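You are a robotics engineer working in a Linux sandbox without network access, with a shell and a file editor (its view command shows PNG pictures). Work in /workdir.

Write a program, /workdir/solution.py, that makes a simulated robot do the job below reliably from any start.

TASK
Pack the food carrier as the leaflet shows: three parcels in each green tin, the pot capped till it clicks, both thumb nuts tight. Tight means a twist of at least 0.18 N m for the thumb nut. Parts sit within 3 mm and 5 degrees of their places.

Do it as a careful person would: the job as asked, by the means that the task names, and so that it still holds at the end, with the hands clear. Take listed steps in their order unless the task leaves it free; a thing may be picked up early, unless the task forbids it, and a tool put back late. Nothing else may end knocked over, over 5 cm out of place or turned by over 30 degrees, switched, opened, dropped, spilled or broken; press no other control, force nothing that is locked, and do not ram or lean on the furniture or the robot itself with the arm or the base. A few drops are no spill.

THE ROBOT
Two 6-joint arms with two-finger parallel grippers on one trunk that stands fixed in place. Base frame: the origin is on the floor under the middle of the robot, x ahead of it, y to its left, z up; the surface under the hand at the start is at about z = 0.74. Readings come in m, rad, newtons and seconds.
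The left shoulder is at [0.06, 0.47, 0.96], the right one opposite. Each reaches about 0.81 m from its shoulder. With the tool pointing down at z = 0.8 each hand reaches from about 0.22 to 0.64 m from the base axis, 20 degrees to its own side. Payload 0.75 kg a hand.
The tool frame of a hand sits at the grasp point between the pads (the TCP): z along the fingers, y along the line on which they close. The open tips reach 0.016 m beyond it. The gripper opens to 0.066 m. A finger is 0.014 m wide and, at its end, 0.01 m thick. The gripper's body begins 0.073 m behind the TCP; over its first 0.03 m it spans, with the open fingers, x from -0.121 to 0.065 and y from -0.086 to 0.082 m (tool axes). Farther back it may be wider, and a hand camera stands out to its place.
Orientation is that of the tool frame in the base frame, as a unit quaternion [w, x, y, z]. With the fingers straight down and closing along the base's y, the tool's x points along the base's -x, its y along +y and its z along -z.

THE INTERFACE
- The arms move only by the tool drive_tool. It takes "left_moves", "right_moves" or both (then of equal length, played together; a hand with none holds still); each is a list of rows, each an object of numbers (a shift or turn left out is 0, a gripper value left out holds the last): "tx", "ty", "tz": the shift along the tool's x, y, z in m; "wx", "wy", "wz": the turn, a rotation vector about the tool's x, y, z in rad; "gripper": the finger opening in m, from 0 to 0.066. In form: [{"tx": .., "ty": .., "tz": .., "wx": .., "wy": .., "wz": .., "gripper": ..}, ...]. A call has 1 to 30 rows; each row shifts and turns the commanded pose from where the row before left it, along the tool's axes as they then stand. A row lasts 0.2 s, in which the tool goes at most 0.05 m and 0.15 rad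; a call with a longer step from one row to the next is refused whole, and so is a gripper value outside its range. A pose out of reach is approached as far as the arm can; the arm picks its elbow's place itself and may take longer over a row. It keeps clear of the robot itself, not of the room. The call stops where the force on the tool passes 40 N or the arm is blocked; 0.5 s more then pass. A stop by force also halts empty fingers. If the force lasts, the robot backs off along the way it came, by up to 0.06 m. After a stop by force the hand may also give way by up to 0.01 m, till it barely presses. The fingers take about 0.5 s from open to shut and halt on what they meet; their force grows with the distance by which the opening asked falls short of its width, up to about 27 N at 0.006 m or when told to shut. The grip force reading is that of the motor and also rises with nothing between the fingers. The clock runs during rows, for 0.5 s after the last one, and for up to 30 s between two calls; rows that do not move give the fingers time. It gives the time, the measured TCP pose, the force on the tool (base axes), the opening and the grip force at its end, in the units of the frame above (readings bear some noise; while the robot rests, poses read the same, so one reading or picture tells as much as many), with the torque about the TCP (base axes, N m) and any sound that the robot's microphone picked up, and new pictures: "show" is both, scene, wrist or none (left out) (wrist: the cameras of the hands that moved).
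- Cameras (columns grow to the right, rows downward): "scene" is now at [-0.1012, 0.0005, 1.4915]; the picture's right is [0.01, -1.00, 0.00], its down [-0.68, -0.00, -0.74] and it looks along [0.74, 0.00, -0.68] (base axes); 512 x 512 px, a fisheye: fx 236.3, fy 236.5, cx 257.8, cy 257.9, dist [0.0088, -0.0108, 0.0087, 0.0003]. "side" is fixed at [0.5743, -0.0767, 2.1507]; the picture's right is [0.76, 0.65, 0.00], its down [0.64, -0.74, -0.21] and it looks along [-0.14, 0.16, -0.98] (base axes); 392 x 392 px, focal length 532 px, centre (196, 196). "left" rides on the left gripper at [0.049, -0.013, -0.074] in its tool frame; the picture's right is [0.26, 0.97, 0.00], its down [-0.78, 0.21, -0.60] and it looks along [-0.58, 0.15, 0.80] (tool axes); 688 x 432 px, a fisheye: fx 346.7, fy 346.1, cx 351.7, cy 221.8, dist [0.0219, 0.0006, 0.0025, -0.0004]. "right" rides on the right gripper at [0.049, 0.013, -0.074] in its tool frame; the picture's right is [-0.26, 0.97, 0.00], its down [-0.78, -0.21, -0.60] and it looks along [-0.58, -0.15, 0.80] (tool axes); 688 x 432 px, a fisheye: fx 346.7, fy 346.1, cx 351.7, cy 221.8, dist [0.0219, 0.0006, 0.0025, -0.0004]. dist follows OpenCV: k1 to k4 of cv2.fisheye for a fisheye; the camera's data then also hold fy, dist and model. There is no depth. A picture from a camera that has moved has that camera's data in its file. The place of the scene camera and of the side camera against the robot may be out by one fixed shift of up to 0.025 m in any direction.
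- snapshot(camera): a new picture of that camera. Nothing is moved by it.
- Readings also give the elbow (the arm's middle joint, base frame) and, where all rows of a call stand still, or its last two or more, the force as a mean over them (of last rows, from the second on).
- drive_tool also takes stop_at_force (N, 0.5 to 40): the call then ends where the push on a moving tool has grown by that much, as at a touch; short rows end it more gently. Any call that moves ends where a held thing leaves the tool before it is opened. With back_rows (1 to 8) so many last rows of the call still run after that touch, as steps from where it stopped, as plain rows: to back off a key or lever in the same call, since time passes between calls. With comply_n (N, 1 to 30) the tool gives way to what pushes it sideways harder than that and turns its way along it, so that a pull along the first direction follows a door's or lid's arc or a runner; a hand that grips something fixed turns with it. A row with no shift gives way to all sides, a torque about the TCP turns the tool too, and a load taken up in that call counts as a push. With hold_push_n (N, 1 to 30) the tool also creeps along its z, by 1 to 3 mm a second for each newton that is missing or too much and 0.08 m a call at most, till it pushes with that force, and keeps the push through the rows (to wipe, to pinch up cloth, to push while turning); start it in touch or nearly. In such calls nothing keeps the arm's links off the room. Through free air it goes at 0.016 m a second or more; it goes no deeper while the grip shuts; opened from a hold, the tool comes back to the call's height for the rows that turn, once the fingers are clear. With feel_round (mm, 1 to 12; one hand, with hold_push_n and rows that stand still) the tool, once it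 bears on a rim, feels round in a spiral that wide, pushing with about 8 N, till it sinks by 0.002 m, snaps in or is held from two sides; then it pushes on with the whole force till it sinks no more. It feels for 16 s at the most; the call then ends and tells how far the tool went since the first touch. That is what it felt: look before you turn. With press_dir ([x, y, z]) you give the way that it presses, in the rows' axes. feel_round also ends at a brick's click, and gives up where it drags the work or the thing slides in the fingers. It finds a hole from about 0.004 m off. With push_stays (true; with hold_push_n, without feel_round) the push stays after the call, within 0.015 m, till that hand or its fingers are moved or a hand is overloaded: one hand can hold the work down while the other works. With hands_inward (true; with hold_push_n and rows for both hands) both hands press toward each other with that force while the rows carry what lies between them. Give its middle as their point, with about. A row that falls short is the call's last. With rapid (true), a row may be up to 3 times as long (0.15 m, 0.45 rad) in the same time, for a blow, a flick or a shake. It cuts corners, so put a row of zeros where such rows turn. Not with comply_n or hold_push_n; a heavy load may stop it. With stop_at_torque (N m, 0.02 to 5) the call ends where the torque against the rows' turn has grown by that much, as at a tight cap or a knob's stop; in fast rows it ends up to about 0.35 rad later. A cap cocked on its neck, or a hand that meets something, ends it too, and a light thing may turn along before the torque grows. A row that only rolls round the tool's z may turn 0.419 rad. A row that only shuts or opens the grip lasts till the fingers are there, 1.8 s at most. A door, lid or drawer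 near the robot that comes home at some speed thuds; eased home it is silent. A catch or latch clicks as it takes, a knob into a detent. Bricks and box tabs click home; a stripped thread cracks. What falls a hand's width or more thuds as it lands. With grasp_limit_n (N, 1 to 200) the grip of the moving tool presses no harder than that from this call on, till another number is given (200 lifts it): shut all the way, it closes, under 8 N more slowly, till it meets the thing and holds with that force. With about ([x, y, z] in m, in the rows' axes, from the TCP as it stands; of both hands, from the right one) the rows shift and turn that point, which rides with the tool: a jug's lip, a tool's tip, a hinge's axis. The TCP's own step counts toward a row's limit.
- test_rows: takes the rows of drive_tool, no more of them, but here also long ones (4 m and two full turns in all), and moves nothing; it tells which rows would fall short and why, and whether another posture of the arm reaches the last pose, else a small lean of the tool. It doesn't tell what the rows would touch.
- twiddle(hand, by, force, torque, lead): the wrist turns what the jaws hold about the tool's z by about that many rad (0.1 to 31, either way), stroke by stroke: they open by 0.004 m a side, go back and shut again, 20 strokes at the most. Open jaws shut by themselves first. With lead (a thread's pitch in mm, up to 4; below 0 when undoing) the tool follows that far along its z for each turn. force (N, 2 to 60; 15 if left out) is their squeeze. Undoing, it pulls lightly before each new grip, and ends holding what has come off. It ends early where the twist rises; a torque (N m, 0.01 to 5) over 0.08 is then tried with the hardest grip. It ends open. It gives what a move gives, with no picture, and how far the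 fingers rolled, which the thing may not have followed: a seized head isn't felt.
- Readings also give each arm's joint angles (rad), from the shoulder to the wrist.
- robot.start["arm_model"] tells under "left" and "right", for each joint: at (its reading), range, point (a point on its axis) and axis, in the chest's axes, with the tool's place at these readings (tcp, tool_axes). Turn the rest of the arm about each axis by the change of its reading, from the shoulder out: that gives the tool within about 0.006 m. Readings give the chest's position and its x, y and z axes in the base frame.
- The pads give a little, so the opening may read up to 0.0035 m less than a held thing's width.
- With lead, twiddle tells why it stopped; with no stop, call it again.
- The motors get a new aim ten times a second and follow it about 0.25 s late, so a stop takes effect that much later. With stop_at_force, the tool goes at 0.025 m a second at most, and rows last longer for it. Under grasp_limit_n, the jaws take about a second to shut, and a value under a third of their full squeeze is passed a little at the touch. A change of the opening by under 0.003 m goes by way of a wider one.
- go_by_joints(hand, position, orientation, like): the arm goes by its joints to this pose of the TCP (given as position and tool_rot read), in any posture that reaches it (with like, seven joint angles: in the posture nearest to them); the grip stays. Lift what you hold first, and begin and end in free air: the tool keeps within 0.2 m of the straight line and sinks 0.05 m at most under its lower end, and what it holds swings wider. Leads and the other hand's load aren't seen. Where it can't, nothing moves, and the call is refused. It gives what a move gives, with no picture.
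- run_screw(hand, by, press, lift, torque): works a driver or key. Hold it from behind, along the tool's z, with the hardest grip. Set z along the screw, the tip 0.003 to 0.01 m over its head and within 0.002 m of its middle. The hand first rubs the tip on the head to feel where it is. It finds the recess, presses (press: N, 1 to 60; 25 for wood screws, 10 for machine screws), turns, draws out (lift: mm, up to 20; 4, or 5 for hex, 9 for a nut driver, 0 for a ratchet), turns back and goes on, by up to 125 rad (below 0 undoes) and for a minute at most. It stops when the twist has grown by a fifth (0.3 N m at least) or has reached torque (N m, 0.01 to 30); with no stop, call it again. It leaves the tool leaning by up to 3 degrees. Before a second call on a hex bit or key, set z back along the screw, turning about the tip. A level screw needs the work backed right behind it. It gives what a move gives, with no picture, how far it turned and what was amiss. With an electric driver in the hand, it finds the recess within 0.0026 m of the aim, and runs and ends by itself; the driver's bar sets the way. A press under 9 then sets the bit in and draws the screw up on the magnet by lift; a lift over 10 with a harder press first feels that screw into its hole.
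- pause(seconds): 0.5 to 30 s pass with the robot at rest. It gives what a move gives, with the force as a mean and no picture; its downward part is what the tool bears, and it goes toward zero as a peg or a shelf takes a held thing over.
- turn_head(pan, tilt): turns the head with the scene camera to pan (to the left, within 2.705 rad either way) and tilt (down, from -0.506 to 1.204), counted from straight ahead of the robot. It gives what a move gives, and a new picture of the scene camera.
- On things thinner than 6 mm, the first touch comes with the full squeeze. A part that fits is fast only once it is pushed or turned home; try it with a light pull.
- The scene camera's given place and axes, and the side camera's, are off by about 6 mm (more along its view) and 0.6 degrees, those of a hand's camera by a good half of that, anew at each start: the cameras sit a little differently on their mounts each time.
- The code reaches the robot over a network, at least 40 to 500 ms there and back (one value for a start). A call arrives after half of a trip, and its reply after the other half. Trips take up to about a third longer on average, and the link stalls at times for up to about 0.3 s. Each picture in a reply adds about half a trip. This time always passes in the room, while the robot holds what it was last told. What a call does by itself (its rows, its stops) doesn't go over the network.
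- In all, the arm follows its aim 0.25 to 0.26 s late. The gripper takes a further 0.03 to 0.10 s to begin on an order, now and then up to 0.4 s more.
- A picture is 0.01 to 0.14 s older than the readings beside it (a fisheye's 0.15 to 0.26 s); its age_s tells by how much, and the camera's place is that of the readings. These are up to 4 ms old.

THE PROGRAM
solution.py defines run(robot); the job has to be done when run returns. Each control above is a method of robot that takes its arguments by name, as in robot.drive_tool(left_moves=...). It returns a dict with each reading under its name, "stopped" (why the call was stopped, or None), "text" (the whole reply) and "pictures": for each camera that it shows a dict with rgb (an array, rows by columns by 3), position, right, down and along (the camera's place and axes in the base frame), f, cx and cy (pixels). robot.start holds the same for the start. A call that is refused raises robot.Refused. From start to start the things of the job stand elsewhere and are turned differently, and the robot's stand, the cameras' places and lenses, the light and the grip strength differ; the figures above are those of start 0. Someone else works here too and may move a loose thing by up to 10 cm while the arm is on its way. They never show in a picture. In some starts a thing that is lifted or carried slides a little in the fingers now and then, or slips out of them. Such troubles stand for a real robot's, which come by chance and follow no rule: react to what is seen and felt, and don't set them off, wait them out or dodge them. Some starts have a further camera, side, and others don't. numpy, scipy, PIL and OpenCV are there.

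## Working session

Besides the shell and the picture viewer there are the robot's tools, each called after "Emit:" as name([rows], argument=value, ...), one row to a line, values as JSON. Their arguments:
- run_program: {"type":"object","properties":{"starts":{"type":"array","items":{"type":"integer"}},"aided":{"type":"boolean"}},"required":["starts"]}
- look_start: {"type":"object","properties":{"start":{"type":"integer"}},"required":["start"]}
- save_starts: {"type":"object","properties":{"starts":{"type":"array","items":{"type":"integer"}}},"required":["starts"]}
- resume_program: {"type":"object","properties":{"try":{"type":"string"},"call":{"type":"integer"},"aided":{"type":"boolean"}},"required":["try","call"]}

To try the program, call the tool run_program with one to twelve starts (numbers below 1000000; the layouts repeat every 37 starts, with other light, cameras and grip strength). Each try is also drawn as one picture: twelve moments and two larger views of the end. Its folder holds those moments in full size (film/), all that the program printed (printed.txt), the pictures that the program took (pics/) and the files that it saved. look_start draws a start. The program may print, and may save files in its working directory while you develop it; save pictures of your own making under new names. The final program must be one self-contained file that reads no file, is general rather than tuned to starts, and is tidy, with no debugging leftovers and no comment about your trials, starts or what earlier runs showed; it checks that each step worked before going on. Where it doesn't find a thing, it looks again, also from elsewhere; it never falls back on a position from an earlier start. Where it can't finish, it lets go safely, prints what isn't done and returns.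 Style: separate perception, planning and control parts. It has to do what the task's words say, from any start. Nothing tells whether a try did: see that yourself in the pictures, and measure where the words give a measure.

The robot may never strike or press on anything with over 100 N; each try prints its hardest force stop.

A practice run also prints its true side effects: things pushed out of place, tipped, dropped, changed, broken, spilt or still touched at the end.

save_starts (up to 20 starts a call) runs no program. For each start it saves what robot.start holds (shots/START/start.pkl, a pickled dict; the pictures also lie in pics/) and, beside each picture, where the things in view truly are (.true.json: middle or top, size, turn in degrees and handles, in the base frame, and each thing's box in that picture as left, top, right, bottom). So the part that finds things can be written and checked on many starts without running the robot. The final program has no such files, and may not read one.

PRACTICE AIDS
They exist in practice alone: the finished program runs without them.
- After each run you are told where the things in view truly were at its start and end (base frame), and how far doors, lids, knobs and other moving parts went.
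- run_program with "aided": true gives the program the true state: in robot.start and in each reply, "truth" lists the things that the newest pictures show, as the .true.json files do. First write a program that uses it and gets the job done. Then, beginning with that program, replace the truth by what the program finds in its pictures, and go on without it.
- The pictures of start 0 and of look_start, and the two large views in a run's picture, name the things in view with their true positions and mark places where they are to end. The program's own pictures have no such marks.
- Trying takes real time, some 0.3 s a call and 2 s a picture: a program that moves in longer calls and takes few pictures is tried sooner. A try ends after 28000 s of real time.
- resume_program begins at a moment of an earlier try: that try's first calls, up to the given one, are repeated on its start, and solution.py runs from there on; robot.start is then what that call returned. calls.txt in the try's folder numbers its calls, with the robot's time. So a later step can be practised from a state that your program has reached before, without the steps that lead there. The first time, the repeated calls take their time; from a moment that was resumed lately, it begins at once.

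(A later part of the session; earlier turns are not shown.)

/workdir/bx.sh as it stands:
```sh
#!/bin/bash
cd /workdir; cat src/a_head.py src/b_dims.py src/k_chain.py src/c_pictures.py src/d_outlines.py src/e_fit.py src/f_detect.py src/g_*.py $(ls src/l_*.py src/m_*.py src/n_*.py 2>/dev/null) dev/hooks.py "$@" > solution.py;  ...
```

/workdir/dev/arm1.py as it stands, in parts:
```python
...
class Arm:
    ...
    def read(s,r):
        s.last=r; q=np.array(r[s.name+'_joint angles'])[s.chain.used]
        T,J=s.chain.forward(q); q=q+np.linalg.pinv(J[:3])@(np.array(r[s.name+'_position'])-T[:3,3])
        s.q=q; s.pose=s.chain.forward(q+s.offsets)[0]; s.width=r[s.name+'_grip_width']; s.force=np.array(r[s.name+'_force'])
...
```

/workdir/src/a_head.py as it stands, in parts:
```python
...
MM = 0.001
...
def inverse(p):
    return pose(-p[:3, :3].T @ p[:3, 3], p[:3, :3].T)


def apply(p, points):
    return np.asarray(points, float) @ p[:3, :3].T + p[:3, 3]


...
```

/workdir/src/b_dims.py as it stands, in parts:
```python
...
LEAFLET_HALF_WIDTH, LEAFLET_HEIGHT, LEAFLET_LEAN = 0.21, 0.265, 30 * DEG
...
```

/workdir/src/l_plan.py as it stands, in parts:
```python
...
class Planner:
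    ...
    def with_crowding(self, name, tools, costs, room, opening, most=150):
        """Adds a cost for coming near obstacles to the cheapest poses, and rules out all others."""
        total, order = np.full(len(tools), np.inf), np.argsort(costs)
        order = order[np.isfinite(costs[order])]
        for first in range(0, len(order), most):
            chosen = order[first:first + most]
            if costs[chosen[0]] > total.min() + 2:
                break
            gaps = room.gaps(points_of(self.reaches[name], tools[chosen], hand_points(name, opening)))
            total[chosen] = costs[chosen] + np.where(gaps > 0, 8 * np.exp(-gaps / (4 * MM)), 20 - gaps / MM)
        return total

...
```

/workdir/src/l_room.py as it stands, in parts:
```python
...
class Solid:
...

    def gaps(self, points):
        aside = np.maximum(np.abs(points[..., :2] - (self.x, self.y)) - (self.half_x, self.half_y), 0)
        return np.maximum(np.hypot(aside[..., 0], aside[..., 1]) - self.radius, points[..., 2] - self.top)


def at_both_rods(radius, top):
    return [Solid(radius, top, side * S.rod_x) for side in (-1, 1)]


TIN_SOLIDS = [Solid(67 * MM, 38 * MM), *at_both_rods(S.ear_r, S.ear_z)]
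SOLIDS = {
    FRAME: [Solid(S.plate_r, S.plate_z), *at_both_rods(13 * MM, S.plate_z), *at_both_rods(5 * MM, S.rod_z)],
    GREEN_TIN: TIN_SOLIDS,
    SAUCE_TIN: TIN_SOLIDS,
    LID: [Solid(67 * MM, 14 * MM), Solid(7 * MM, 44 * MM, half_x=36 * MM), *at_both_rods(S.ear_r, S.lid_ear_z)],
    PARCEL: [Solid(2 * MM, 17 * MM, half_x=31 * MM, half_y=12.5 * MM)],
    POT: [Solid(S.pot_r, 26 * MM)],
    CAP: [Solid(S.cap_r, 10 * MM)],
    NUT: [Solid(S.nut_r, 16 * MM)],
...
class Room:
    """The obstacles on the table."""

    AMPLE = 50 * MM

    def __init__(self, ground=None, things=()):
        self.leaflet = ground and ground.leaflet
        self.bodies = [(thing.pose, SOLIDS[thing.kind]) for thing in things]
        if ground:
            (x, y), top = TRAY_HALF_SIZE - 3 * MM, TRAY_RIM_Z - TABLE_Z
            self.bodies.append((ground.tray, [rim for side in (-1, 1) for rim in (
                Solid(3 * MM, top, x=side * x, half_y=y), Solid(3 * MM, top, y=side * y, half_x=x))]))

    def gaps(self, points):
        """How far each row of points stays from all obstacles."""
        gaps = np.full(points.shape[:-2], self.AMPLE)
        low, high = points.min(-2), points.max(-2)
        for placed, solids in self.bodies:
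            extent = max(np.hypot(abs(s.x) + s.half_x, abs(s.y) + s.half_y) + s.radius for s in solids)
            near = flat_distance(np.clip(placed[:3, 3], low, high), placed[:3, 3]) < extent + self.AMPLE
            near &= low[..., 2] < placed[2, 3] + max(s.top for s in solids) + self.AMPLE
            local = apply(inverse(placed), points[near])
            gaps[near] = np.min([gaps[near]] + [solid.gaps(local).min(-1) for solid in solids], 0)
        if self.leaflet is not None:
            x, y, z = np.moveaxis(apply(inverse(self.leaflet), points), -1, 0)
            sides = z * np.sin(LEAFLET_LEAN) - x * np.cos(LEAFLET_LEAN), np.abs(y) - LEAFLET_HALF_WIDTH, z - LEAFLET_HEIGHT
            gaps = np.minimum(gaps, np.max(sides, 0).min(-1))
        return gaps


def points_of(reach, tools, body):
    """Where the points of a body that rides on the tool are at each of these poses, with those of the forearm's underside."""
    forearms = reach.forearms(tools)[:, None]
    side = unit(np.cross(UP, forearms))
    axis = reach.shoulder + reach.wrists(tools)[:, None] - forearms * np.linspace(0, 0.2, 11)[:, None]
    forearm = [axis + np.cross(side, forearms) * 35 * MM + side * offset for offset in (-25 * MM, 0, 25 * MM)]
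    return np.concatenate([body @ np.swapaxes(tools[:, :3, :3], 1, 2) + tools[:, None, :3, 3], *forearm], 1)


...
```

```bash
cd /workdir && cat src/g_chart.py src/g_ground.py src/g_track.py dev/hooks.py dev/env.py dev/t16.py rs.py pv.py
```

```text
# ======================================================================================
# Perception: the survey, which calibrates the arms and lists the parts
# ======================================================================================

def middle_of(sighting):
    return sighting.picture.on_plane(sighting.middle, TABLE_Z + sighting.thing.kind.level)


def attach(members):
    """Makes these sightings show one and the same thing, which lies where they see it."""
    first = members[0].thing
    thing = Thing(first.kind, upright(*np.mean([middle_of(m) for m in members], 0)[:2], TABLE_Z, yaw_of(first.pose)), first.kind.spread)
    for member in members:
        if abs(wrapped(yaw_of(member.thing.pose) - yaw_of(thing.pose))) > np.pi / 2:
            member.points = member.points * (-1, -1, 1)
        member.thing = thing


def best_pairing(sightings, groups):
    """Pairs new sightings with known things, by the small shift and turn of the picture that pairs the most."""
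    if not sightings or not groups:
        return {}
    new, known = np.array([middle_of(s) for s in sightings]), np.array([group[0].thing.position for group in groups])
    alike = np.array([[s.thing.kind is group[0].thing.kind for group in groups] for s in sightings])
    best, pairs = 0.0, {}
    for i, j in zip(*np.nonzero(alike & (flat_distance(new[:, None], known) < 70 * MM))):
        for yaw in np.arange(-9, 10, 3) * DEG:
            moved = (new - new[i]) @ turn(UP * yaw).T + known[j]
            gaps = np.where(alike, flat_distance(moved[:, None], known), 1.0) / (10 * MM + 0.06 * flat_distance(new, new[i]))[:, None]
            score = np.maximum(1 - gaps.min(1) ** 2, 0).sum() - flat_distance(new[i], known[j]) / (80 * MM) - abs(yaw)
            if score > best:
                best, pairs = score, {k: int(gaps[k].argmin()) for k in range(len(new)) if gaps[k].min() < 1}
    return pairs


class Survey:
    """Pictures of the untouched table. Things that show in several of them tell where the cameras truly were."""

    def __init__(self, cameras):
        self.cameras, self.pictures, self.fingers, self.groups = cameras, [], [], []

    def add(self, picture):
        self.pictures.append(picture)
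        self.fingers.append(Sighting(picture))
        own = [sighting for sighting in self.fingers if sighting.picture.camera is picture.camera]
        fit(own, [picture.camera.mount], (40, 30, 20, 10, 5, 3))
        sightings = detect(picture, KINDS, ROUGHLY_ON_TABLE)
        pairs = best_pairing(sightings, self.groups)
        for k, sighting in enumerate(sightings):
            if k in pairs:
                self.groups[pairs[k]].append(sighting)
            else:
                self.groups.append([sighting])
        self._calibrate((20, 6, 2))
        self._regroup(10 * MM)

    def _calibrate(self, tolerances):
        for group in self.groups:
            attach(group)
        shared = [group for group in self.groups if len(group) > 1 or group[0].thing.kind in ROUND_PARTS]
        sightings, free = sum(shared, []), [group[0].thing for group in shared] + self._arm_estimates()
        for tolerance in tolerances:
            adjust(sightings, free, tolerance)

    def _arm_estimates(self):
        return [estimate for camera in self.cameras for estimate in (camera.chain.offsets, camera.chain.base)]

    def _regroup(self, gate):
        groups = []
        for sighting in sum(self.groups, []):
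            near = [group for group in groups if group[0].thing.kind is sighting.thing.kind
                    and flat_distance(middle_of(group[0]), middle_of(sighting)) < gate]
            if near:
                near[0].append(sighting)
            else:
                groups.append([sighting])
        self.groups = groups
        for group in groups:
            attach(group)

    def settle(self):
        """Checks each find against all pictures, refines everything together and returns the things that hold."""
        self._calibrate((4, 2))
        judged = []
        for group in self.groups:
            thing = group[0].thing
            fit(group, [thing], (4, 3))
            sightings = [Sighting(picture, thing, ('rim',)) for picture in self.pictures if picture.looks_down_on(thing.position)]
            verdicts = [sighting.verdict() for sighting in sightings]
            judged.append((sum(verdicts), thing, [sighting for sighting, verdict in zip(sightings, verdicts) if verdict > 0]))
        things, sightings = [], []
        for votes, thing, showing in sorted(judged, key=lambda entry: -entry[0]):
            if votes > 0 and all(flat_distance(thing.position, other.position) > 0.8 * (min(thing.kind.half_size) + min(other.kind.half_size))
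                                 for other in things):
                thing.votes = votes
                things.append(thing)
                sightings += showing
        free = things + self._arm_estimates() + [camera.mount for camera in self.cameras] + [picture.wobble for picture in self.pictures]
        fit(sightings + self.fingers, free, (4, 3))
        for thing in things:
            if thing.kind.yaw_marks:
                pictures = [sighting.picture for sighting in sightings if sighting.thing is thing]
                find_yaw(thing, pictures)
                for sighting in sightings:
                    if sighting.thing is thing:
                        sighting.names = None
        fit(sightings + self.fingers, free, (4, 3))
        self.sightings = sightings
        return things


# ======================================================================================
# Perception: the bare table, the tray and the leaflet
# ======================================================================================

class Ground:
    """Where the table is bare, and where the tray and the leaflet stand."""

    CELL = 4 * MM

    def __init__(self, pictures):
        (left, near), (right, far) = WORK_AREA
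        x, y = np.mgrid[left:right:self.CELL, near:far:self.CELL]
        self.spots = np.stack([x, y, 0 * x + TABLE_Z], -1)
        bare, seen = np.zeros((2,) + x.shape)
        for picture in pictures:
            colours, clear = picture.sample(picture.project(self.spots))
            way = self.spots - picture.eye[:3, 3]
            weight = clear * np.clip(2 + np.hypot(way[..., 0], way[..., 1]) / way[..., 2], 0, 1)
            bright, red, yellow = shades(colours)
            bare += weight * ((bright > 0.6) & (bright < min(1.25, 245 / picture.white.max())) & (np.abs(red) < 0.05) & (np.abs(yellow) < 0.08))
            seen += weight
        self.bare = bare / (seen + 0.05)
        self.leaflet = self._match(self._leaflet_pattern, np.arange(-6, 7, 2) * DEG)
        self.tray = self._match(self._tray_pattern, np.arange(0, 180, 3) * DEG)

    @staticmethod
    def _leaflet_pattern(x, y):
        beside = np.abs(y) - LEAFLET_HALF_WIDTH
        before = (x < 0) & (x > -16 * MM) & (beside < 0)
        flanks = (x > 0) & (x < 40 * MM) & (beside > 0) & (beside < 24 * MM)
        return (x > 0) & (x < 40 * MM) & (beside < 0), before / before.sum() + flanks / flanks.sum()

    @staticmethod
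    def _tray_pattern(x, y):
        outside = np.maximum(np.abs(x) - TRAY_HALF_SIZE[0], np.abs(y) - TRAY_HALF_SIZE[1])
        return (outside < 0) & (outside > -20 * MM), (outside > 0) & (outside < 12 * MM)

    def _match(self, pattern, yaws):
        """The pose at which a pattern's inside is covered and its outside is bare."""
        x, y = np.mgrid[-60:61, -60:61] * -self.CELL
        best = (-np.inf, None)
        for yaw in yaws:
            inside, outside = pattern(x * np.cos(yaw) + y * np.sin(yaw), y * np.cos(yaw) - x * np.sin(yaw))
            score = fftconvolve(self.bare, outside / outside.sum() - inside / inside.sum(), 'same')
            if score.max() > best[0]:
                best = (score.max(), upright(*self.spots.reshape(-1, 3)[score.argmax()], yaw))
        self.scores = getattr(self, 'scores', []) + [round(float(best[0]), 2)]  #dev
        return best[1]

    def behind_leaflet(self, points):
        x, y, _ = np.moveaxis(apply(inverse(self.leaflet), points), -1, 0)
        return (x > 0) & (np.abs(y) < LEAFLET_HALF_WIDTH + 0.4 * np.maximum(x - 40 * MM, 0))

    def inside_tray(self, points):
        """How far these points lie within the tray's outer edge."""
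        return (TRAY_HALF_SIZE - np.abs(apply(inverse(self.tray), points)[..., :2])).min(-1)

    def level(self, points):
        return np.where(self.inside_tray(points) > 0, TRAY_FLOOR_Z, TABLE_Z)

    def free_spots(self, known, radius):
        """Spots with so much flat ground round them, once the known things are out of the way."""
        flat = self.bare > 0.4
        for thing in known:
            flat |= flat_distance(self.spots, thing.position) < max(thing.kind.half_size) + 0.5 * min(thing.kind.height, 40 * MM) + 8 * MM
        inside = self.inside_tray(self.spots)
        flat = ((flat & (inside < -4 * MM)) | (inside > 12 * MM)) & ~self.behind_leaflet(self.spots)
        flat = cv2.medianBlur(flat.astype(np.uint8), 3)
        roomy = cv2.distanceTransform(np.pad(flat, 1), cv2.DIST_L2, 5)[1:-1, 1:-1] * self.CELL > radius
        spots = self.spots[::3, ::3][roomy[::3, ::3]]
        spots[:, 2] = self.level(spots)
        return spots


# ======================================================================================
# Perception: following known things
# ======================================================================================

def refit(picture, things, spread, pivot=None, shown=None, reaches=(12, 6, 3, 3), least=0.4, rough=()):
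    """Fits things that move as one to a picture of the shown ones. If the first of those doesn't fit, nothing changes."""
    shown = shown or things
    group = Group(things, shown[0].position if pivot is None else pivot, spread)
    if rough:
        fit([Sighting(picture, shown[0], ('rim', 'rim outside'), group)], [group], rough)
    sightings = [Sighting(picture, thing, group=group) for thing in shown]
    fit(sightings, [group], reaches)
    of_all, of_visible = sightings[0].support(within=max(2.5, 1.5 * MM * picture.lens.focal[0] / np.linalg.norm(shown[0].position - picture.eye[:3, 3])))
    note_fit(*sightings)  #dev
    note('  fit', shown[0].kind.name, md(group.error()), 'support', of_all, of_visible)  #dev
    if of_all > least and of_visible > 0.5:
        return True
    group.move(difference(group.expected, group.pose))
    return False

# ---- development hooks
import pickle, io, base64, zlib, time, traceback
np.set_printoptions(precision=1,suppress=True,linewidth=220)
class Dev: robot=None; lines=[]; pictures=[]; base=0; saves={}; t0=0
class Logged:
    def __init__(s,robot): s._r=robot; s.start=robot.start; s.Refused=robot.Refused; s.log=[('start',{},robot.start)]
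    def __getattr__(s,name):
        f=getattr(s._r,name)
        def g(**kw):
            r=f(**kw); s.log.append((name,kw,{k:v for k,v in r.items() if k!='pictures'})); return r
        return g
def calls(): return Dev.base+len(Dev.robot.log)-1 if Dev.robot else 0
def note(*a): Dev.lines.append(f'{calls():3d} '+' '.join(f'{x:.2f}' if isinstance(x,float) else str(x) for x in a))
def md(d): return np.asarray(d)/([MM]*3+[DEG]*3)
def note_move(a):
    t=Dev.robot.log[-1][2]; extra=[k+'='+str(v) for k,v in t.items() if 'sound' in k and v]
    note(' ',a.name[0],'p',a.pose[:3,3]*1e3,'e',md(difference(a.pose,a.aimed)),'F',a.force,'w',a.opening*1e3,a.stopped or '',*extra)
def note_picture(p): p.i=calls(); p.marks=[]; p.state=[]; Dev.pictures.append(p)
def note_fit(*sightings):
    for s in sightings:
        if getattr(s.picture,'state',None) is not None and s.thing: s.picture.state.append((s.thing.kind.name,s.thing.pose.copy()))
        if hasattr(s.picture,'marks'): s.picture.marks.append((s.picture.project(apply(s.placed,s.points)),(s.weights>0.25)&(np.abs(s.misses())<1.5),s.visible))
def truth_of(kind,near):
    names={'carrier frame':FRAME,'ribbed tin':GREEN_TIN,'sauce tin':SAUCE_TIN,'carrier lid':LID,'steamed leaf parcel':PARCEL,'chilli paste pot':POT,'pot cap':CAP,'thumb nut':NUT}
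    T=[r['truth'] for n,k,r in Dev.robot.log if r.get('truth')]
    c=[t for t in (T[-1] if T else []) if names.get(t['name']) is kind and np.linalg.norm(np.subtract(t['centre'],near))<0.09]
    return min(c,key=lambda t:np.linalg.norm(np.subtract(t['centre'],near))) if c else None
def note_thing(tag,th,*more):
    c=apply(th.pose,(0,0,th.kind.height/2)); t=truth_of(th.kind,c)
    e='' if t is None else f"err {(c-t['centre'])*1e3} yaw {wrapped(yaw_of(th.pose)/DEG-t['yaw'],180):.1f} truetilt {t['tilt']}"
    note(tag,th.kind.name,th.position*1e3,f'yaw {yaw_of(th.pose)/DEG:.1f} tilt {tilt_of(th.pose)/DEG:.1f}',e,*more)
class Saver(pickle.Pickler):
    def persistent_id(s,o):
        if isinstance(o,type) and globals().get(o.__name__) is o and o.__module__==Dev.__module__: return ('g',o.__name__)
        if isinstance(o,Kind): return ('k',o.name)
        if isinstance(o,Logged): return ('r','')
        if isinstance(o,Picture): return ('n','')
    def reducer_override(s,o):
        if type(o).__module__==Dev.__module__ and not isinstance(o,type) and hasattr(o,'__dict__'): return object.__new__,(type(o),),o.__dict__
        return NotImplemented
class Loader(pickle.Unpickler):
    def persistent_load(s,p): return {'g':lambda:globals()[p[1]],'k':lambda:[k for k in KINDS if k.name==p[1]][0],'r':lambda:Dev.robot,'n':lambda:None}[p[0]]()
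def frozen(o):
    b=io.BytesIO(); Saver(b).dump(o); return b.getvalue()
def thawed(b): return Loader(io.BytesIO(b)).load()
def checkpoint(name,job):
    Dev.saves[calls()]=(name,frozen(job)); note('== checkpoint',name,'t',Dev.robot.log[-1][2].get('time_s',''),'cpu',time.process_time()-Dev.t0)
def dump():
    open('notes.txt','w').write('\n'.join(Dev.lines)+'\n')
    pics=[dict(i=p.i,h='left' if p.camera.chain.shoulder[1]>0 else 'right',jpg=cv2.imencode('.png',p.rgb)[1].tobytes(),joints=p.joints,opening=p.opening,marks=p.marks,state=p.state,white=p.white) for p in Dev.pictures]
    pickle.dump(dict(pics=pics,saves=Dev.saves,log=[(n,k,{a:b for a,b in r.items() if a!='pictures'}) for n,k,r in Dev.robot.log],base=Dev.base),open('log.pkl','wb'))
real_run=globals().get('run')
def run(robot):
    Dev.robot=Logged(robot); Dev.t0=time.process_time()
    try: (globals().get('body') or real_run)(Dev.robot)
    except Exception: note(traceback.format_exc()); print(calls(),[l for l in Dev.lines if 'checkpoint' in l][-1:],traceback.format_exc().splitlines()[-1])
    finally: dump()
# loads the whole program offline
import glob,sys
__name__='prog'
for f in ['src/a_head.py','src/b_dims.py','src/k_chain.py','src/c_pictures.py','src/d_outlines.py','src/e_fit.py','src/f_detect.py']+sorted(glob.glob('/workdir/src/g_*.py'))+sorted(glob.glob('/workdir/src/[lmn]_*.py'))+['dev/hooks.py']:
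    import types; sys.modules.setdefault('prog',types.ModuleType('prog'))
    exec(compile(open(f if f[0]=='/' else '/workdir/'+f).read(),f,'exec'))
def run_data(run):
    r,s=run.split('_'); D=pickle.load(open(f'/workdir/runs/{int(r):03d}_start{s}/log.pkl','rb')); return D
def job_at(D,call=None):
    k=max(D['saves']) if call is None else max([c for c in D['saves'] if c<=call] or [min(D['saves'])]); return thawed(D['saves'][k][1])
def pic(D,job,i):
    p=min(D['pics'],key=lambda p:abs(p['i']-i)); P=Picture(job.arms[p['h']].camera,cv2.imdecode(np.frombuffer(p['jpg'],np.uint8),1),p['joints'],p['opening']); P.i=p['i']; P.marks=[]; P.state=p.get('state'); return P
def truth_at(D,i): return D['log'][i-D['base']][2].get('truth')
def sheet(ims,cols,name='a',sc=1):
    ims=list(ims); H=max(i.shape[0] for i in ims);W=max(i.shape[1] for i in ims)
    ims=[np.pad(i,((0,H-i.shape[0]),(0,W-i.shape[1]),(0,0))) for i in ims]
    while len(ims)%cols: ims.append(ims[0]*0)
    cv2.imwrite(f'/workdir/v/{name}.png',cv2.resize(np.vstack([np.hstack(ims[i:i+cols]) for i in range(0,len(ims),cols)]),None,fx=sc,fy=sc,interpolation=cv2.INTER_AREA))
def rect(P,placed,z,hx,hy,cell):
    x,y=np.mgrid[-hx:hx:cell,-hy:hy:cell]; c,_=P.sample(P.project(apply(placed,np.stack([x,y,0*x+z],-1)))); return np.clip(c*125,0,255).astype(np.uint8)[...,::-1].copy()
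def shown(P,sc=1,crop=None):
    im=np.clip(P.rgb/P.white*125,0,255).astype(np.uint8)[...,::-1]; x0,y0,x1,y1=crop or (0,0,688,432); im=cv2.resize(np.ascontiguousarray(im[y0:y1,x0:x1]),None,fx=sc,fy=sc,interpolation=cv2.INTER_CUBIC if sc>1 else cv2.INTER_AREA)
    for uv,ok,vis in P.marks:
        for u,o,v in zip(uv,ok,vis):
            if np.abs(u).max()<3000: cv2.circle(im,tuple(int(z) for z in (u-(x0,y0)+.5)*sc*4-2),5,(0,255,0) if o else (0,0,255) if v else (255,120,0),-1,shift=2)
    cv2.putText(im,str(P.i),(4,14),0,.5,(255,0,255)); return im
exec(open('/workdir/dev/env.py').read())
for run in ('11_0','11_4'):
    job=job_at(run_data(run),51); job.planner=Planner({n:a.camera for n,a in job.arms.items()}); frame=job.carrier[0]
    def show(kind,goals,opening,steepest=np.pi):
        t0=time.time(); pl=job.planner.placings(kind,np.array(goals),Room(job.ground,[frame]),opening,steepest)
        for thing in [t for t in job.loose if t.kind is kind]:
            spots = job.ground.free_spots(job.loose + job.carrier, max(kind.half_size) + 8 * MM)
            spots = spots[job.room(thing).gaps(spots[:, None] + UP * 12 * MM + circle(max(kind.half_size), 0, 16)[0]) > 16 * MM]
            T=job.planner.transfers(thing,pl,job.room(thing),spots); t=T[0]
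            print(kind.name,thing.position[:2]*1e3,t.arm,t.is_relay,round(t.cost,1),'tilt',round(tilt_of(t.grip)/DEG),t.grip[:3,3]*1e3,t.goal[:3,3]*1e3,round(time.time()-t0,1)); t0=time.time()
    show(GREEN_TIN,[frame.pose@upright(0,0,.007,y) for y in BOTH_WAYS],.02)
    show(SAUCE_TIN,[frame.pose@upright(0,0,.083,y) for y in BOTH_WAYS],.02)
    show(LID,[frame.pose@upright(0,0,.121,y) for y in BOTH_WAYS],.02)
    show(PARCEL,[frame.pose@upright(0,0,.0175,y) for y in BOTH_WAYS],.035)
    show(POT,[frame.pose@upright(0,0,.088,y) for y in ANY_YAW],.057,21*DEG)
    show(NUT,[frame.pose@upright(.079,0,.138,y) for y in ANY_YAW],.036,1*DEG)
#!/usr/bin/env python3
# rs.py run:call [body file] : builds solution.py to resume from that checkpoint
import sys,pickle,base64,zlib,subprocess
run,call=sys.argv[1].split(':'); r,s=run.split('_'); D=pickle.load(open(f'/workdir/runs/{int(r):03d}_start{s}/log.pkl','rb'))
if call not in map(str,D['saves']): print({k:v[0] for k,v in D['saves'].items()}); sys.exit()
blob=base64.b64encode(zlib.compress(D['saves'][int(call)][1])).decode()
body=open(sys.argv[2]).read() if len(sys.argv)>2 else 'def resumed(job): job.work()\n'
open('/tmp/res.py','w').write(f"\nDev.base={call}\ndef body(robot): resumed(thawed(zlib.decompress(base64.b64decode('{blob}'))))\n"+body)
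subprocess.run(['/workdir/bx.sh','/tmp/res.py']); print(D['saves'][int(call)][0])
#!/usr/bin/env python3
# pv.py cols scale [crop=x0,y0,x1,y1] [raw] run:i,i,i ...
import sys,pickle,cv2,numpy as np,os,glob
cols,sc=int(sys.argv[1]),float(sys.argv[2]); crop=None; raw=False; ims=[]
if os.path.exists('v/a.png'): os.remove('v/a.png')
for a in sys.argv[3:]:
    if a.startswith('crop='): crop=[int(x) for x in a[5:].split(',')]; continue
    if a=='raw': raw=True; continue
    run,idx=a.split(':'); r,s=run.split('_'); D=pickle.load(open(glob.glob(f'runs/{int(r):03d}_start{s}')[0]+'/log.pkl','rb'))
    for i in idx.split(','):
        p=min(D['pics'],key=lambda p:abs(p['i']-int(i)))
        im=cv2.imdecode(np.frombuffer(p['jpg'],np.uint8),1); im=np.clip(im/p['white']*125,0,255).astype(np.uint8)[...,::-1]
        x0,y0,x1,y1=crop or (0,0,688,432); im=cv2.resize(np.ascontiguousarray(im[y0:y1,x0:x1]),None,fx=sc,fy=sc,interpolation=cv2.INTER_CUBIC if sc>1 else cv2.INTER_AREA)
        for uv,ok,vis in ([] if raw else p['marks']):
            for u,o,v in zip(uv,ok,vis):
                if np.abs(u).max()<3000: cv2.circle(im,tuple(int(z) for z in (u-(x0,y0)+.5)*sc*4-2),5,(0,255,0) if o else (0,0,255) if v else (255,120,0),-1,shift=2)
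        cv2.putText(im,f"{run}:{p['i']}",(4,14),0,.5,(255,0,255)); ims.append(im)
H=max(i.shape[0] for i in ims);W=max(i.shape[1] for i in ims); ims=[np.pad(i,((0,H-i.shape[0]),(0,W-i.shape[1]),(0,0))) for i in ims]
while len(ims)%cols: ims.append(ims[0]*0)
cv2.imwrite('v/a.png',np.vstack([np.hstack(ims[i:i+cols]) for i in range(0,len(ims),cols)]))
```

View /workdir/start0/pics/000_scene.png

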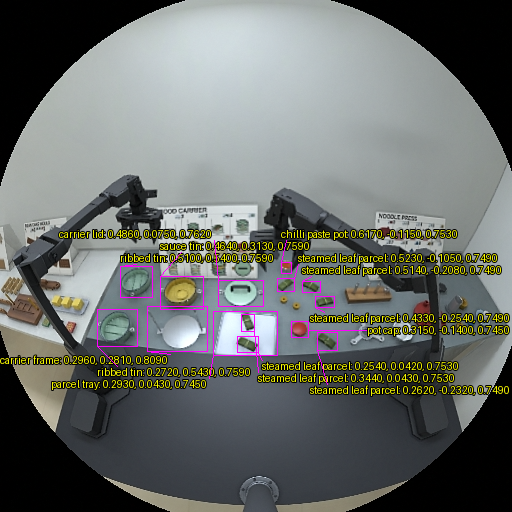

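```bash
cd /workdir && export OMP_NUM_THREADS=1 OPENBLAS_NUM_THREADS=1 && python3 -m cProfile -s tottime dev/t16.py 2>&1 | head -60
```

```text
green tin [267.7 546.2] left False 0.8 tilt 0 [  9.1 -63.9  29. ] [293.5 284.4 746.6] 0.8
green tin [506.6 544.3] left False 0.7 tilt 0 [  9.1 -63.9  29. ] [293.5 284.4 746.6] 0.1
yellow tin [461.6 316.5] left False 3.4 tilt 25 [-34.7  55.   26. ] [293.5 284.4 822.6] 0.5
lid [484.7  78.8] left False 0.6 tilt 15 [ 6.5  0.  43.5] [293.5 284.4 860.6] 0.3
parcel [342.8  46. ] left False 2.1 tilt 5 [-12.4   0.   21.2] [293.5 284.4 757.1] 0.8
parcel [252.9  44.3] left False 2.1 tilt 5 [-12.4   0.   21.2] [293.5 284.4 757.1] 0.2
parcel [ 514.3 -204.3] right True 6.8 tilt 0 [ 3.5  0.  21. ] [ 216. -108.  740.] 1.1
parcel [ 263.1 -228.5] right True 6.8 tilt 5 [ 4.5  0.  20.6] [ 216. -108.  740.] 0.9
parcel [ 523.3 -100.1] right True 8.6 tilt 5 [ 4.5  0.  20.6] [ 216. -108.  740.] 2.1
parcel [ 433.6 -249.8] right True 6.8 tilt 0 [ 3.5  0.  21. ] [ 216. -108.  740.] 1.2
pot [ 616.9 -110.3] right True 5.8 tilt 25 [-1.3 -1.3 27. ] [288. -12. 744.] 1.4
thumb nut [ 411.9 -134.6] right True 3.7 tilt 0 [ 0.7  0.7 22. ] [300. -12. 744.] 4.8
thumb nut [441.6 -88.4] right True 3.7 tilt 5 [-0.  -0.  22.2] [300. -12. 744.] 7.3
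green tin [351.4 433.2] left False 0.2 tilt 0 [ -2.1 -64.6  29. ] [389.7 205.1 746.5] 0.5
green tin [544.8 466.8] left False 0.2 tilt 0 [ -2.1 -64.6  29. ] [389.7 205.1 746.5] 0.1
yellow tin [558.  196.7] left False 0.7 tilt 10 [-11.1  63.8  28.1] [389.7 205.1 822.5] 0.4
lid [580.5 -23.3] left False 7.4 tilt 44 [ 4.6  4.1 42.8] [389.7 205.2 860.5] 0.4
parcel [ 531.7 -180.1] right True 5.7 tilt 20 [-0.8  0.  21.2] [300.  96. 740.] 1.6
parcel [393.8 -21.5] left False 3.8 tilt 10 [-11.4   0.   21.4] [389.7 205.1 757. ] 0.2
parcel [ 451.5 -236. ] right True 5.4 tilt 15 [ 0.3  0.  21.4] [300.  84. 740.] 1.3
parcel [453.9 -21.6] left False 6.7 tilt 16 [ 3.6  2.5 24. ] [389.7 205.1 757. ] 20.1
parcel [340.4 -88.1] right True 7.4 tilt 15 [-4.7  0.  21.4] [300.  84. 740.] 10.5
parcel [ 343.1 -352. ] right True 5.8 tilt 20 [ 7.4  0.  18.8] [300.  84. 740.] 1.0
pot [ 322.8 -214.4] right True 3.8 tilt 10 [-1.   1.  27.4] [300.  72. 740.] 1.9
thumb nut [ 601.4 -206.5] right True 3.8 tilt 15 [-1.9 -1.1 22.4] [288.  72. 740.] 4.4
thumb nut [ 441.9 -336.3] right True 3.8 tilt 10 [-0.5  1.  22.4] [300.  72. 740.] 1.8
         1856245 function calls (1832591 primitive calls) in 67.003 seconds

   Ordered by: internal time

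   ncalls  tottime  percall  cumtime  percall filename:lineno(function)
    10174   38.317    0.004   38.317    0.004 l_room.py:100(gaps)
    11662    9.828    0.001    9.839    0.001 a_head.py:50(apply)
    31407    7.754    0.000    7.754    0.000 {method 'reduce' of 'numpy.ufunc' objects}
      341    2.675    0.008   57.862    0.170 l_room.py:142(gaps)
      315    2.106    0.007    2.318    0.007 l_room.py:159(points_of)
    16840    0.614    0.000    0.614    0.000 {Rodrigues}
     7790    0.557    0.000    1.574    0.000 _linalg.py:2623(norm)
      236    0.429    0.002    2.821    0.012 l_room.py:37(strain)
     1102    0.299    0.000    0.301    0.000 l_room.py:20(wrists)
     1968    0.273    0.000    0.554    0.000 numeric.py:1556(cross)
      551    0.259    0.000    0.699    0.001 l_room.py:24(forearms)
     5661    0.253    0.000    1.270    0.000 a_head.py:96(flat_distance)
      944    0.208    0.000    0.536    0.001 a_head.py:92(dot)
     4742    0.157    0.000    0.157    0.000 {method 'astype' of 'numpy.ndarray' objects}
      118    0.152    0.001    2.978    0.025 l_plan.py:87(strain)
      102    0.119    0.001   59.946    0.588 l_plan.py:92(with_crowding)
    23698    0.112    0.000    0.162    0.000 _twodim_base_impl.py:176(eye)
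     1338    0.100    0.000    0.431    0.000 a_head.py:88(unit)
    23580    0.092    0.000    0.252    0.000 a_head.py:34(pose)
     5742    0.091    0.000    0.091    0.000 _methods.py:98(_clip)
      658    0.087    0.000    0.087    0.000 {built-in method marshal.loads}
       26    0.084    0.003   60.082    2.311 l_plan.py:116(transfers)
       16    0.083    0.005    1.404    0.088 l_plan.py:133(rests)
     6622    0.083    0.000    0.166    0.000 a_head.py:46(inverse)
  127/124    0.064    0.001    0.070    0.001 {built-in method _imp.create_dynamic}
    15081    0.061    0.000    0.068    0.000 l_room.py:147(<genexpr>)
      236    0.061    0.000    1.943    0.008 l_room.py:30(wrist_angles)
     5435    0.059    0.000    0.852    0.000 fromnumeric.py:69(_wrapreduction)
    12556    0.056    0.000    0.082    0.000 numeric.py:1420(normalize_axis_tuple)
```

```bash
cd /workdir && export OMP_NUM_THREADS=1 OPENBLAS_NUM_THREADS=1 && python3 - <<'E'
s=open('src/l_room.py').read()
a=s.index('    def gaps(self, points):\n        """How far each row'); b=s.index('def points_of')
s=s[:a]+'''    def gaps(self, points):
        """How far each row of points stays from all obstacles."""
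        flat = points.reshape(-1, 3)
        (x, y, z), gaps = flat.T.astype(np.float32), np.full(len(flat), self.AMPLE)
        for placed, solids in self.bodies:
            extent = max(np.hypot(abs(s.x) + s.half_x, abs(s.y) + s.half_y) + s.radius for s in solids) + self.AMPLE
            near = np.flatnonzero(z < float(placed[2, 3] + max(s.top for s in solids) + self.AMPLE))
            near = near[(x[near] - placed[0, 3]) ** 2 + (y[near] - placed[1, 3]) ** 2 < extent ** 2]
            local = apply(inverse(placed), flat[near])
            gaps[near] = np.min([gaps[near]] + [solid.gaps(local) for solid in solids], 0)
        if self.leaflet is not None:
            x, y, z = apply(inverse(self.leaflet), flat).T
            sides = z * np.sin(LEAFLET_LEAN) - x * np.cos(LEAFLET_LEAN), np.abs(y) - LEAFLET_HALF_WIDTH, z - LEAFLET_HEIGHT
            gaps = np.minimum(gaps, np.max(sides, 0))
        return gaps.reshape(points.shape[:-1]).min(-1)


'''+s[b:]
s=s.replace("AMPLE = 50 * MM","AMPLE = 27 * MM")
s=s.replace('''        aside = np.maximum(np.abs(points[..., :2] - (self.x, self.y)) - (self.half_x, self.half_y), 0)
        return np.maximum(np.hypot(aside[..., 0], aside[..., 1]) - self.radius, points[..., 2] - self.top)''','''        x, y, z = points.T
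        along, across = np.maximum(np.abs(x - self.x) - self.half_x, 0), np.maximum(np.abs(y - self.y) - self.half_y, 0)
        return np.maximum(np.sqrt(along ** 2 + across ** 2) - self.radius, z - self.top)''')
open('src/l_room.py','w').write(s)
s=open('src/l_plan.py').read()
s=s.replace("for first in range(0, len(order), most):","for first in range(0, min(len(order), 1800), most):")
open('src/l_plan.py','w').write(s)
E
python3 -m cProfile -s tottime dev/t16.py 2>&1 | head -42
```

```text
green tin [267.7 546.2] left False 0.9 tilt 0 [  9.1 -63.9  29. ] [293.5 284.4 746.6] 0.6
green tin [506.6 544.3] left False 0.7 tilt 0 [  9.1 -63.9  29. ] [293.5 284.4 746.6] 0.1
yellow tin [461.6 316.5] left False 3.4 tilt 25 [-34.7  55.   26. ] [293.5 284.4 822.6] 0.2
lid [484.7  78.8] left False 0.6 tilt 15 [ 6.5  0.  43.5] [293.5 284.4 860.6] 0.2
parcel [342.8  46. ] left False 2.1 tilt 5 [-12.4   0.   21.2] [293.5 284.4 757.1] 0.6
parcel [252.9  44.3] left False 2.1 tilt 5 [-12.4   0.   21.2] [293.5 284.4 757.1] 0.1
parcel [ 514.3 -204.3] right True 6.8 tilt 0 [ 3.5  0.  21. ] [ 216. -108.  740.] 0.5
parcel [ 263.1 -228.5] right True 6.8 tilt 5 [ 4.5  0.  20.6] [ 216. -108.  740.] 0.5
parcel [ 523.3 -100.1] right True 8.6 tilt 5 [ 4.5  0.  20.6] [ 216. -108.  740.] 0.7
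parcel [ 433.6 -249.8] right True 6.8 tilt 0 [ 3.5  0.  21. ] [ 216. -108.  740.] 0.5
pot [ 616.9 -110.3] right True 5.8 tilt 25 [-1.3 -1.3 27. ] [288. -12. 744.] 0.6
thumb nut [ 411.9 -134.6] right True 3.7 tilt 0 [ 0.7  0.7 22. ] [300. -12. 744.] 0.9
thumb nut [441.6 -88.4] right True 3.7 tilt 5 [-0.  -0.  22.2] [300. -12. 744.] 0.8
green tin [351.4 433.2] left False 0.2 tilt 0 [ -2.1 -64.6  29. ] [389.7 205.1 746.5] 0.4
green tin [544.8 466.8] left False 0.2 tilt 0 [ -2.1 -64.6  29. ] [389.7 205.1 746.5] 0.1
yellow tin [558.  196.7] left False 0.7 tilt 10 [-11.1  63.8  28.1] [389.7 205.1 822.5] 0.1
lid [580.5 -23.3] left False 7.4 tilt 44 [ 4.6  4.1 42.8] [389.7 205.2 860.5] 0.2
parcel [ 531.7 -180.1] right True 5.7 tilt 20 [-0.8  0.  21.2] [300.  96. 740.] 0.8
parcel [393.8 -21.5] left False 3.8 tilt 10 [-11.4   0.   21.4] [389.7 205.1 757. ] 0.1
parcel [ 451.5 -236. ] right True 5.4 tilt 15 [ 0.3  0.  21.4] [300.  84. 740.] 0.5
parcel [453.9 -21.6] left False 6.7 tilt 16 [ 3.6  2.5 24. ] [389.7 205.1 757. ] 0.8
parcel [340.4 -88.1] right True 7.4 tilt 15 [-4.7  0.  21.4] [300.  84. 740.] 0.7
parcel [ 343.1 -352. ] right True 5.8 tilt 20 [ 7.4  0.  18.8] [300.  84. 740.] 0.4
pot [ 322.8 -214.4] right True 3.8 tilt 10 [-1.   1.  27.4] [300.  72. 740.] 0.6
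thumb nut [ 601.4 -206.5] right True 3.8 tilt 15 [-1.9 -1.1 22.4] [288.  72. 740.] 0.5
thumb nut [ 441.9 -336.3] right True 3.8 tilt 10 [-0.5  1.  22.4] [300.  72. 740.] 0.5
         1641036 function calls (1617381 primitive calls) in 12.951 seconds

   Ordered by: internal time

   ncalls  tottime  percall  cumtime  percall filename:lineno(function)
    12402    2.194    0.000    2.194    0.000 {method 'reduce' of 'numpy.ufunc' objects}
      187    2.080    0.011    5.399    0.029 l_room.py:143(gaps)
     9198    1.104    0.000    1.112    0.000 a_head.py:50(apply)
      161    0.986    0.006    1.090    0.007 l_room.py:160(points_of)
     5400    0.756    0.000    0.756    0.000 l_room.py:100(gaps)
    16840    0.617    0.000    0.617    0.000 {Rodrigues}
     2421    0.442    0.000    1.365    0.001 _linalg.py:2623(norm)
      236    0.419    0.002    2.735    0.012 l_room.py:37(strain)
     2601    0.379    0.000    0.379    0.000 {method 'nonzero' of 'numpy.ndarray' objects}
      794    0.270    0.000    0.271    0.000 l_room.py:20(wrists)
     1352    0.249    0.000    0.479    0.000 numeric.py:1556(cross)
```

```bash
cd /workdir && ./bx.sh
```

```text
(no output)
```

Emit:
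run_program(starts=[0,4,7,13], aided=true)

```text
start 0: the program ran to its end; ended at 324 s after 198 calls; force stops 3, the hardest at 48 N; side effects: fc tin1 is still touched; picture: runs/012_start0/film.png
truly, at the start (base frame, m): carrier frame middle [0.296, 0.281, 0.809], turned -85.0 degrees; ribbed tin middle [0.272, 0.543, 0.759], turned -92.0 degrees; steamed leaf parcel middle [0.254, 0.042, 0.753], turned -117.0 degrees; steamed leaf parcel middle [0.344, 0.043, 0.753], turned 21.0 degrees; steamed leaf parcel middle [0.514, -0.208, 0.749], turned 55.0 degrees; ribbed tin middle [0.51, 0.54, 0.759], turned -168.0 degrees; steamed leaf parcel middle [0.433, -0.254, 0.749], turned -77.0 degrees; steamed leaf parcel middle [0.262, -0.232, 0.749], turned -134.0 degrees; steamed leaf parcel middle [0.523, -0.105, 0.749], turned 131.0 degrees; sauce tin middle [0.464, 0.313, 0.759], turned -90.0 degrees; chilli paste pot middle [0.617, -0.115, 0.753], turned -65.0 degrees; carrier lid middle [0.486, 0.075, 0.762], turned -90.0 degrees; pot cap middle [0.315, -0.14, 0.745], turned -17.0 degrees; thumb nut middle [0.412, -0.138, 0.748], turned 94.0 degrees; thumb nut middle [0.442, -0.092, 0.748], turned -108.0 degrees; parcel tray middle [0.293, 0.043, 0.745], turned -95.0 degrees
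truly, at the end (base frame, m): carrier frame middle [0.322, 0.276, 0.809], turned -81.0 degrees; ribbed tin middle [0.322, 0.276, 0.766], turned -81.0 degrees; steamed leaf parcel middle [0.361, 0.281, 0.76], turned -82.0 degrees; steamed leaf parcel middle [0.323, 0.276, 0.76], turned 98.0 degrees; steamed leaf parcel middle [0.514, -0.208, 0.749], turned 55.0 degrees; ribbed tin middle [0.299, 0.274, 0.822], turned 96.0 degrees; steamed leaf parcel middle [0.433, -0.254, 0.749], turned -77.0 degrees; steamed leaf parcel middle [0.262, -0.232, 0.749], turned -134.0 degrees; steamed leaf parcel middle [0.258, 0.275, 0.794], turned -84.0 degrees; sauce tin middle [0.464, 0.313, 0.759], turned -90.0 degrees; chilli paste pot middle [0.617, -0.115, 0.753], turned -65.0 degrees; carrier lid middle [0.486, 0.075, 0.762], turned -90.0 degrees; pot cap middle [0.315, -0.14, 0.745], turned -17.0 degrees; thumb nut middle [0.412, -0.138, 0.748], turned 94.0 degrees; thumb nut middle [0.442, -0.092, 0.748], turned -108.0 degrees; parcel tray middle [0.293, 0.043, 0.745], turned -95.0 degrees
198 ['177 == checkpoint step 4 t  cpu 36.63'] <run_path>.Trouble: the left arm was stopped: stopped in row 9 (left hand): the force on the tool passed its limit at 45 N (the readings are from after the stop); the commanded pose is now the measured one

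start 4: the program ran to its end; ended at 547 s after 359 calls; force stops 0; side effects: none; picture: runs/012_start4/film.png
truly, at the start (base frame, m): carrier frame middle [0.396, 0.203, 0.809], turned -98.0 degrees; ribbed tin middle [0.358, 0.432, 0.759], turned -94.0 degrees; steamed leaf parcel middle [0.346, -0.09, 0.753], turned 94.0 degrees; steamed leaf parcel middle [0.399, -0.023, 0.753], turned -94.0 degrees; steamed leaf parcel middle [0.459, -0.023, 0.753], turned -88.0 degrees; ribbed tin middle [0.551, 0.465, 0.759], turned -6.0 degrees; steamed leaf parcel middle [0.536, -0.182, 0.749], turned -102.0 degrees; steamed leaf parcel middle [0.457, -0.238, 0.749], turned -79.0 degrees; steamed leaf parcel middle [0.348, -0.354, 0.749], turned 71.0 degrees; sauce tin middle [0.564, 0.195, 0.759], turned -90.0 degrees; chilli paste pot middle [0.328, -0.216, 0.753], turned -95.0 degrees; carrier lid middle [0.586, -0.025, 0.762], turned -90.0 degrees; pot cap middle [0.664, -0.28, 0.745], turned 171.0 degrees; thumb nut middle [0.607, -0.208, 0.748], turned -89.0 degrees; thumb nut middle [0.447, -0.338, 0.748], turned 70.0 degrees; parcel tray middle [0.399, -0.07, 0.745], turned -90.0 degrees
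truly, at the end (base frame, m): carrier frame middle [0.396, 0.203, 0.809], turned -98.0 degrees; ribbed tin middle [0.396, 0.203, 0.766], turned 82.0 degrees; steamed leaf parcel middle [0.43, 0.202, 0.76], turned -98.0 degrees; steamed leaf parcel middle [0.385, 0.199, 0.765], turned -97.0 degrees; steamed leaf parcel middle [0.358, 0.205, 0.76], turned -97.0 degrees; ribbed tin middle [0.396, 0.203, 0.804], turned -98.0 degrees; steamed leaf parcel middle [0.397, 0.198, 0.798], turned -98.0 degrees; steamed leaf parcel middle [0.432, 0.201, 0.798], turned -98.0 degrees; steamed leaf parcel middle [0.362, 0.202, 0.798], turned -97.0 degrees; sauce tin middle [0.396, 0.203, 0.842], turned 82.0 degrees; chilli paste pot middle [0.364, -0.025, 0.757], turned 118.0 degrees; carrier lid middle [0.586, -0.025, 0.762], turned -90.0 degrees; pot cap middle [0.664, -0.28, 0.745], turned 171.0 degrees; thumb nut middle [0.607, -0.208, 0.748], turned -89.0 degrees; thumb nut middle [0.447, -0.338, 0.748], turned 70.0 degrees; parcel tray middle [0.399, -0.07, 0.745], turned -90.0 degrees
359 ['336 == checkpoint step 9 t  cpu 49.66'] <run_path>.Trouble: the pot is not where it was

start 7: the program ran to its end; ended at 141 s after 87 calls; force stops 0; side effects: none; picture: runs/012_start7/film.png
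truly, at the start (base frame, m): carrier frame middle [0.281, 0.345, 0.809], turned -101.0 degrees; ribbed tin middle [0.261, 0.565, 0.759], turned -83.0 degrees; steamed leaf parcel middle [0.313, -0.009, 0.753], turned -75.0 degrees; steamed leaf parcel middle [0.305, 0.197, 0.749], turned 155.0 degrees; steamed leaf parcel middle [0.328, 0.107, 0.753], turned 57.0 degrees; ribbed tin middle [0.479, 0.598, 0.759], turned 168.0 degrees; steamed leaf parcel middle [0.243, -0.008, 0.753], turned -88.0 degrees; steamed leaf parcel middle [0.371, -0.011, 0.753], turned 84.0 degrees; steamed leaf parcel middle [0.537, -0.012, 0.749], turned 150.0 degrees; sauce tin middle [0.469, 0.395, 0.759], turned -89.0 degrees; chilli paste pot middle [0.471, -0.179, 0.753], turned -87.0 degrees; carrier lid middle [0.486, 0.125, 0.762], turned -90.0 degrees; pot cap middle [0.309, -0.198, 0.745], turned -85.0 degrees; thumb nut middle [0.465, -0.11, 0.748], turned -156.0 degrees; thumb nut middle [0.561, -0.104, 0.748], turned 171.0 degrees; press spindle middle [0.454, -0.475, 0.773], turned -90.0 degrees
truly, at the end (base frame, m): carrier frame middle [0.281, 0.345, 0.809], turned -101.0 degrees; ribbed tin middle [0.28, 0.345, 0.766], turned -102.0 degrees; steamed leaf parcel middle [0.313, -0.009, 0.753], turned -75.0 degrees; steamed leaf parcel middle [0.382, 0.245, 0.749], turned 155.0 degrees; steamed leaf parcel middle [0.328, 0.107, 0.753], turned 57.0 degrees; ribbed tin middle [0.479, 0.598, 0.759], turned 168.0 degrees; steamed leaf parcel middle [0.243, -0.008, 0.753], turned -88.0 degrees; steamed leaf parcel middle [0.371, -0.011, 0.753], turned 84.0 degrees; steamed leaf parcel middle [0.537, -0.012, 0.749], turned 150.0 degrees; sauce tin middle [0.469, 0.395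, 0.759], turned -89.0 degrees; chilli paste pot middle [0.471, -0.179, 0.753], turned -87.0 degrees; carrier lid middle [0.486, 0.125, 0.762], turned -90.0 degrees; pot cap middle [0.309, -0.198, 0.745], turned -85.0 degrees; thumb nut middle [0.465, -0.11, 0.748], turned -156.0 degrees; thumb nut middle [0.561, -0.104, 0.748], turned 171.0 degrees; parcel tray middle [0.299, 0.044, 0.745], turned -85.0 degrees
87 [' 82 == checkpoint step 1 t  cpu 27.47'] <run_path>.Trouble: the parcel is not where it was

start 13: the program ran to its end; ended at 191 s after 120 calls; force stops 1, the hardest at 43 N; side effects: fc parcel00 is still touched; fc parcel11 is still touched; picture: runs/012_start13/film.png
truly, at the start (base frame, m): carrier frame middle [0.323, 0.262, 0.809], turned -83.0 degrees; ribbed tin middle [0.327, 0.547, 0.759], turned -93.0 degrees; steamed leaf parcel middle [0.349, 0.08, 0.753], turned 46.0 degrees; steamed leaf parcel middle [0.331, -0.153, 0.749], turned -110.0 degrees; steamed leaf parcel middle [0.641, -0.19, 0.749], turned -62.0 degrees; ribbed tin middle [0.562, 0.557, 0.759], turned 164.0 degrees; steamed leaf parcel middle [0.285, -0.012, 0.753], turned -94.0 degrees; steamed leaf parcel middle [0.345, -0.013, 0.753], turned -87.0 degrees; steamed leaf parcel middle [0.404, -0.015, 0.753], turned -93.0 degrees; sauce tin middle [0.504, 0.303, 0.759], turned -93.0 degrees; chilli paste pot middle [0.31, -0.257, 0.753], turned 36.0 degrees; carrier lid middle [0.536, 0.075, 0.762], turned -90.0 degrees; pot cap middle [0.505, -0.165, 0.745], turned -9.0 degrees; thumb nut middle [0.535, -0.063, 0.748], turned 129.0 degrees; thumb nut middle [0.436, -0.105, 0.748], turned -70.0 degrees; parcel tray middle [0.346, 0.034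, 0.745], turned -91.0 degrees
truly, at the end (base frame, m): carrier frame middle [0.323, 0.262, 0.809], turned -83.0 degrees; ribbed tin middle [0.324, 0.262, 0.766], turned 97.0 degrees; steamed leaf parcel middle [0.325, 0.26, 0.76], turned 97.0 degrees; steamed leaf parcel middle [0.331, -0.153, 0.749], turned -110.0 degrees; steamed leaf parcel middle [0.641, -0.19, 0.749], turned -62.0 degrees; ribbed tin middle [0.562, 0.557, 0.759], turned 164.0 degrees; steamed leaf parcel middle [0.285, -0.012, 0.753], turned -94.0 degrees; steamed leaf parcel middle [0.29, 0.256, 0.771], turned -83.0 degrees; steamed leaf parcel middle [0.404, -0.015, 0.753], turned -93.0 degrees; sauce tin middle [0.504, 0.303, 0.759], turned -93.0 degrees; chilli paste pot middle [0.31, -0.257, 0.753], turned 36.0 degrees; carrier lid middle [0.536, 0.075, 0.762], turned -90.0 degrees; pot cap middle [0.505, -0.165, 0.745], turned -9.0 degrees; thumb nut middle [0.535, -0.063, 0.748], turned 129.0 degrees; thumb nut middle [0.436, -0.105, 0.748], turned -70.0 degrees; parcel tray middle [0.346, 0.034, 0.745], turned -91.0 degrees
120 ['103 == checkpoint step 2 t  cpu 28.31'] <run_path>.Trouble: the left arm was stopped: stopped in row 4 (left hand): the force on the tool passed its limit at 43 N (the readings are from after the stop); the commanded pose is now the measured one
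```

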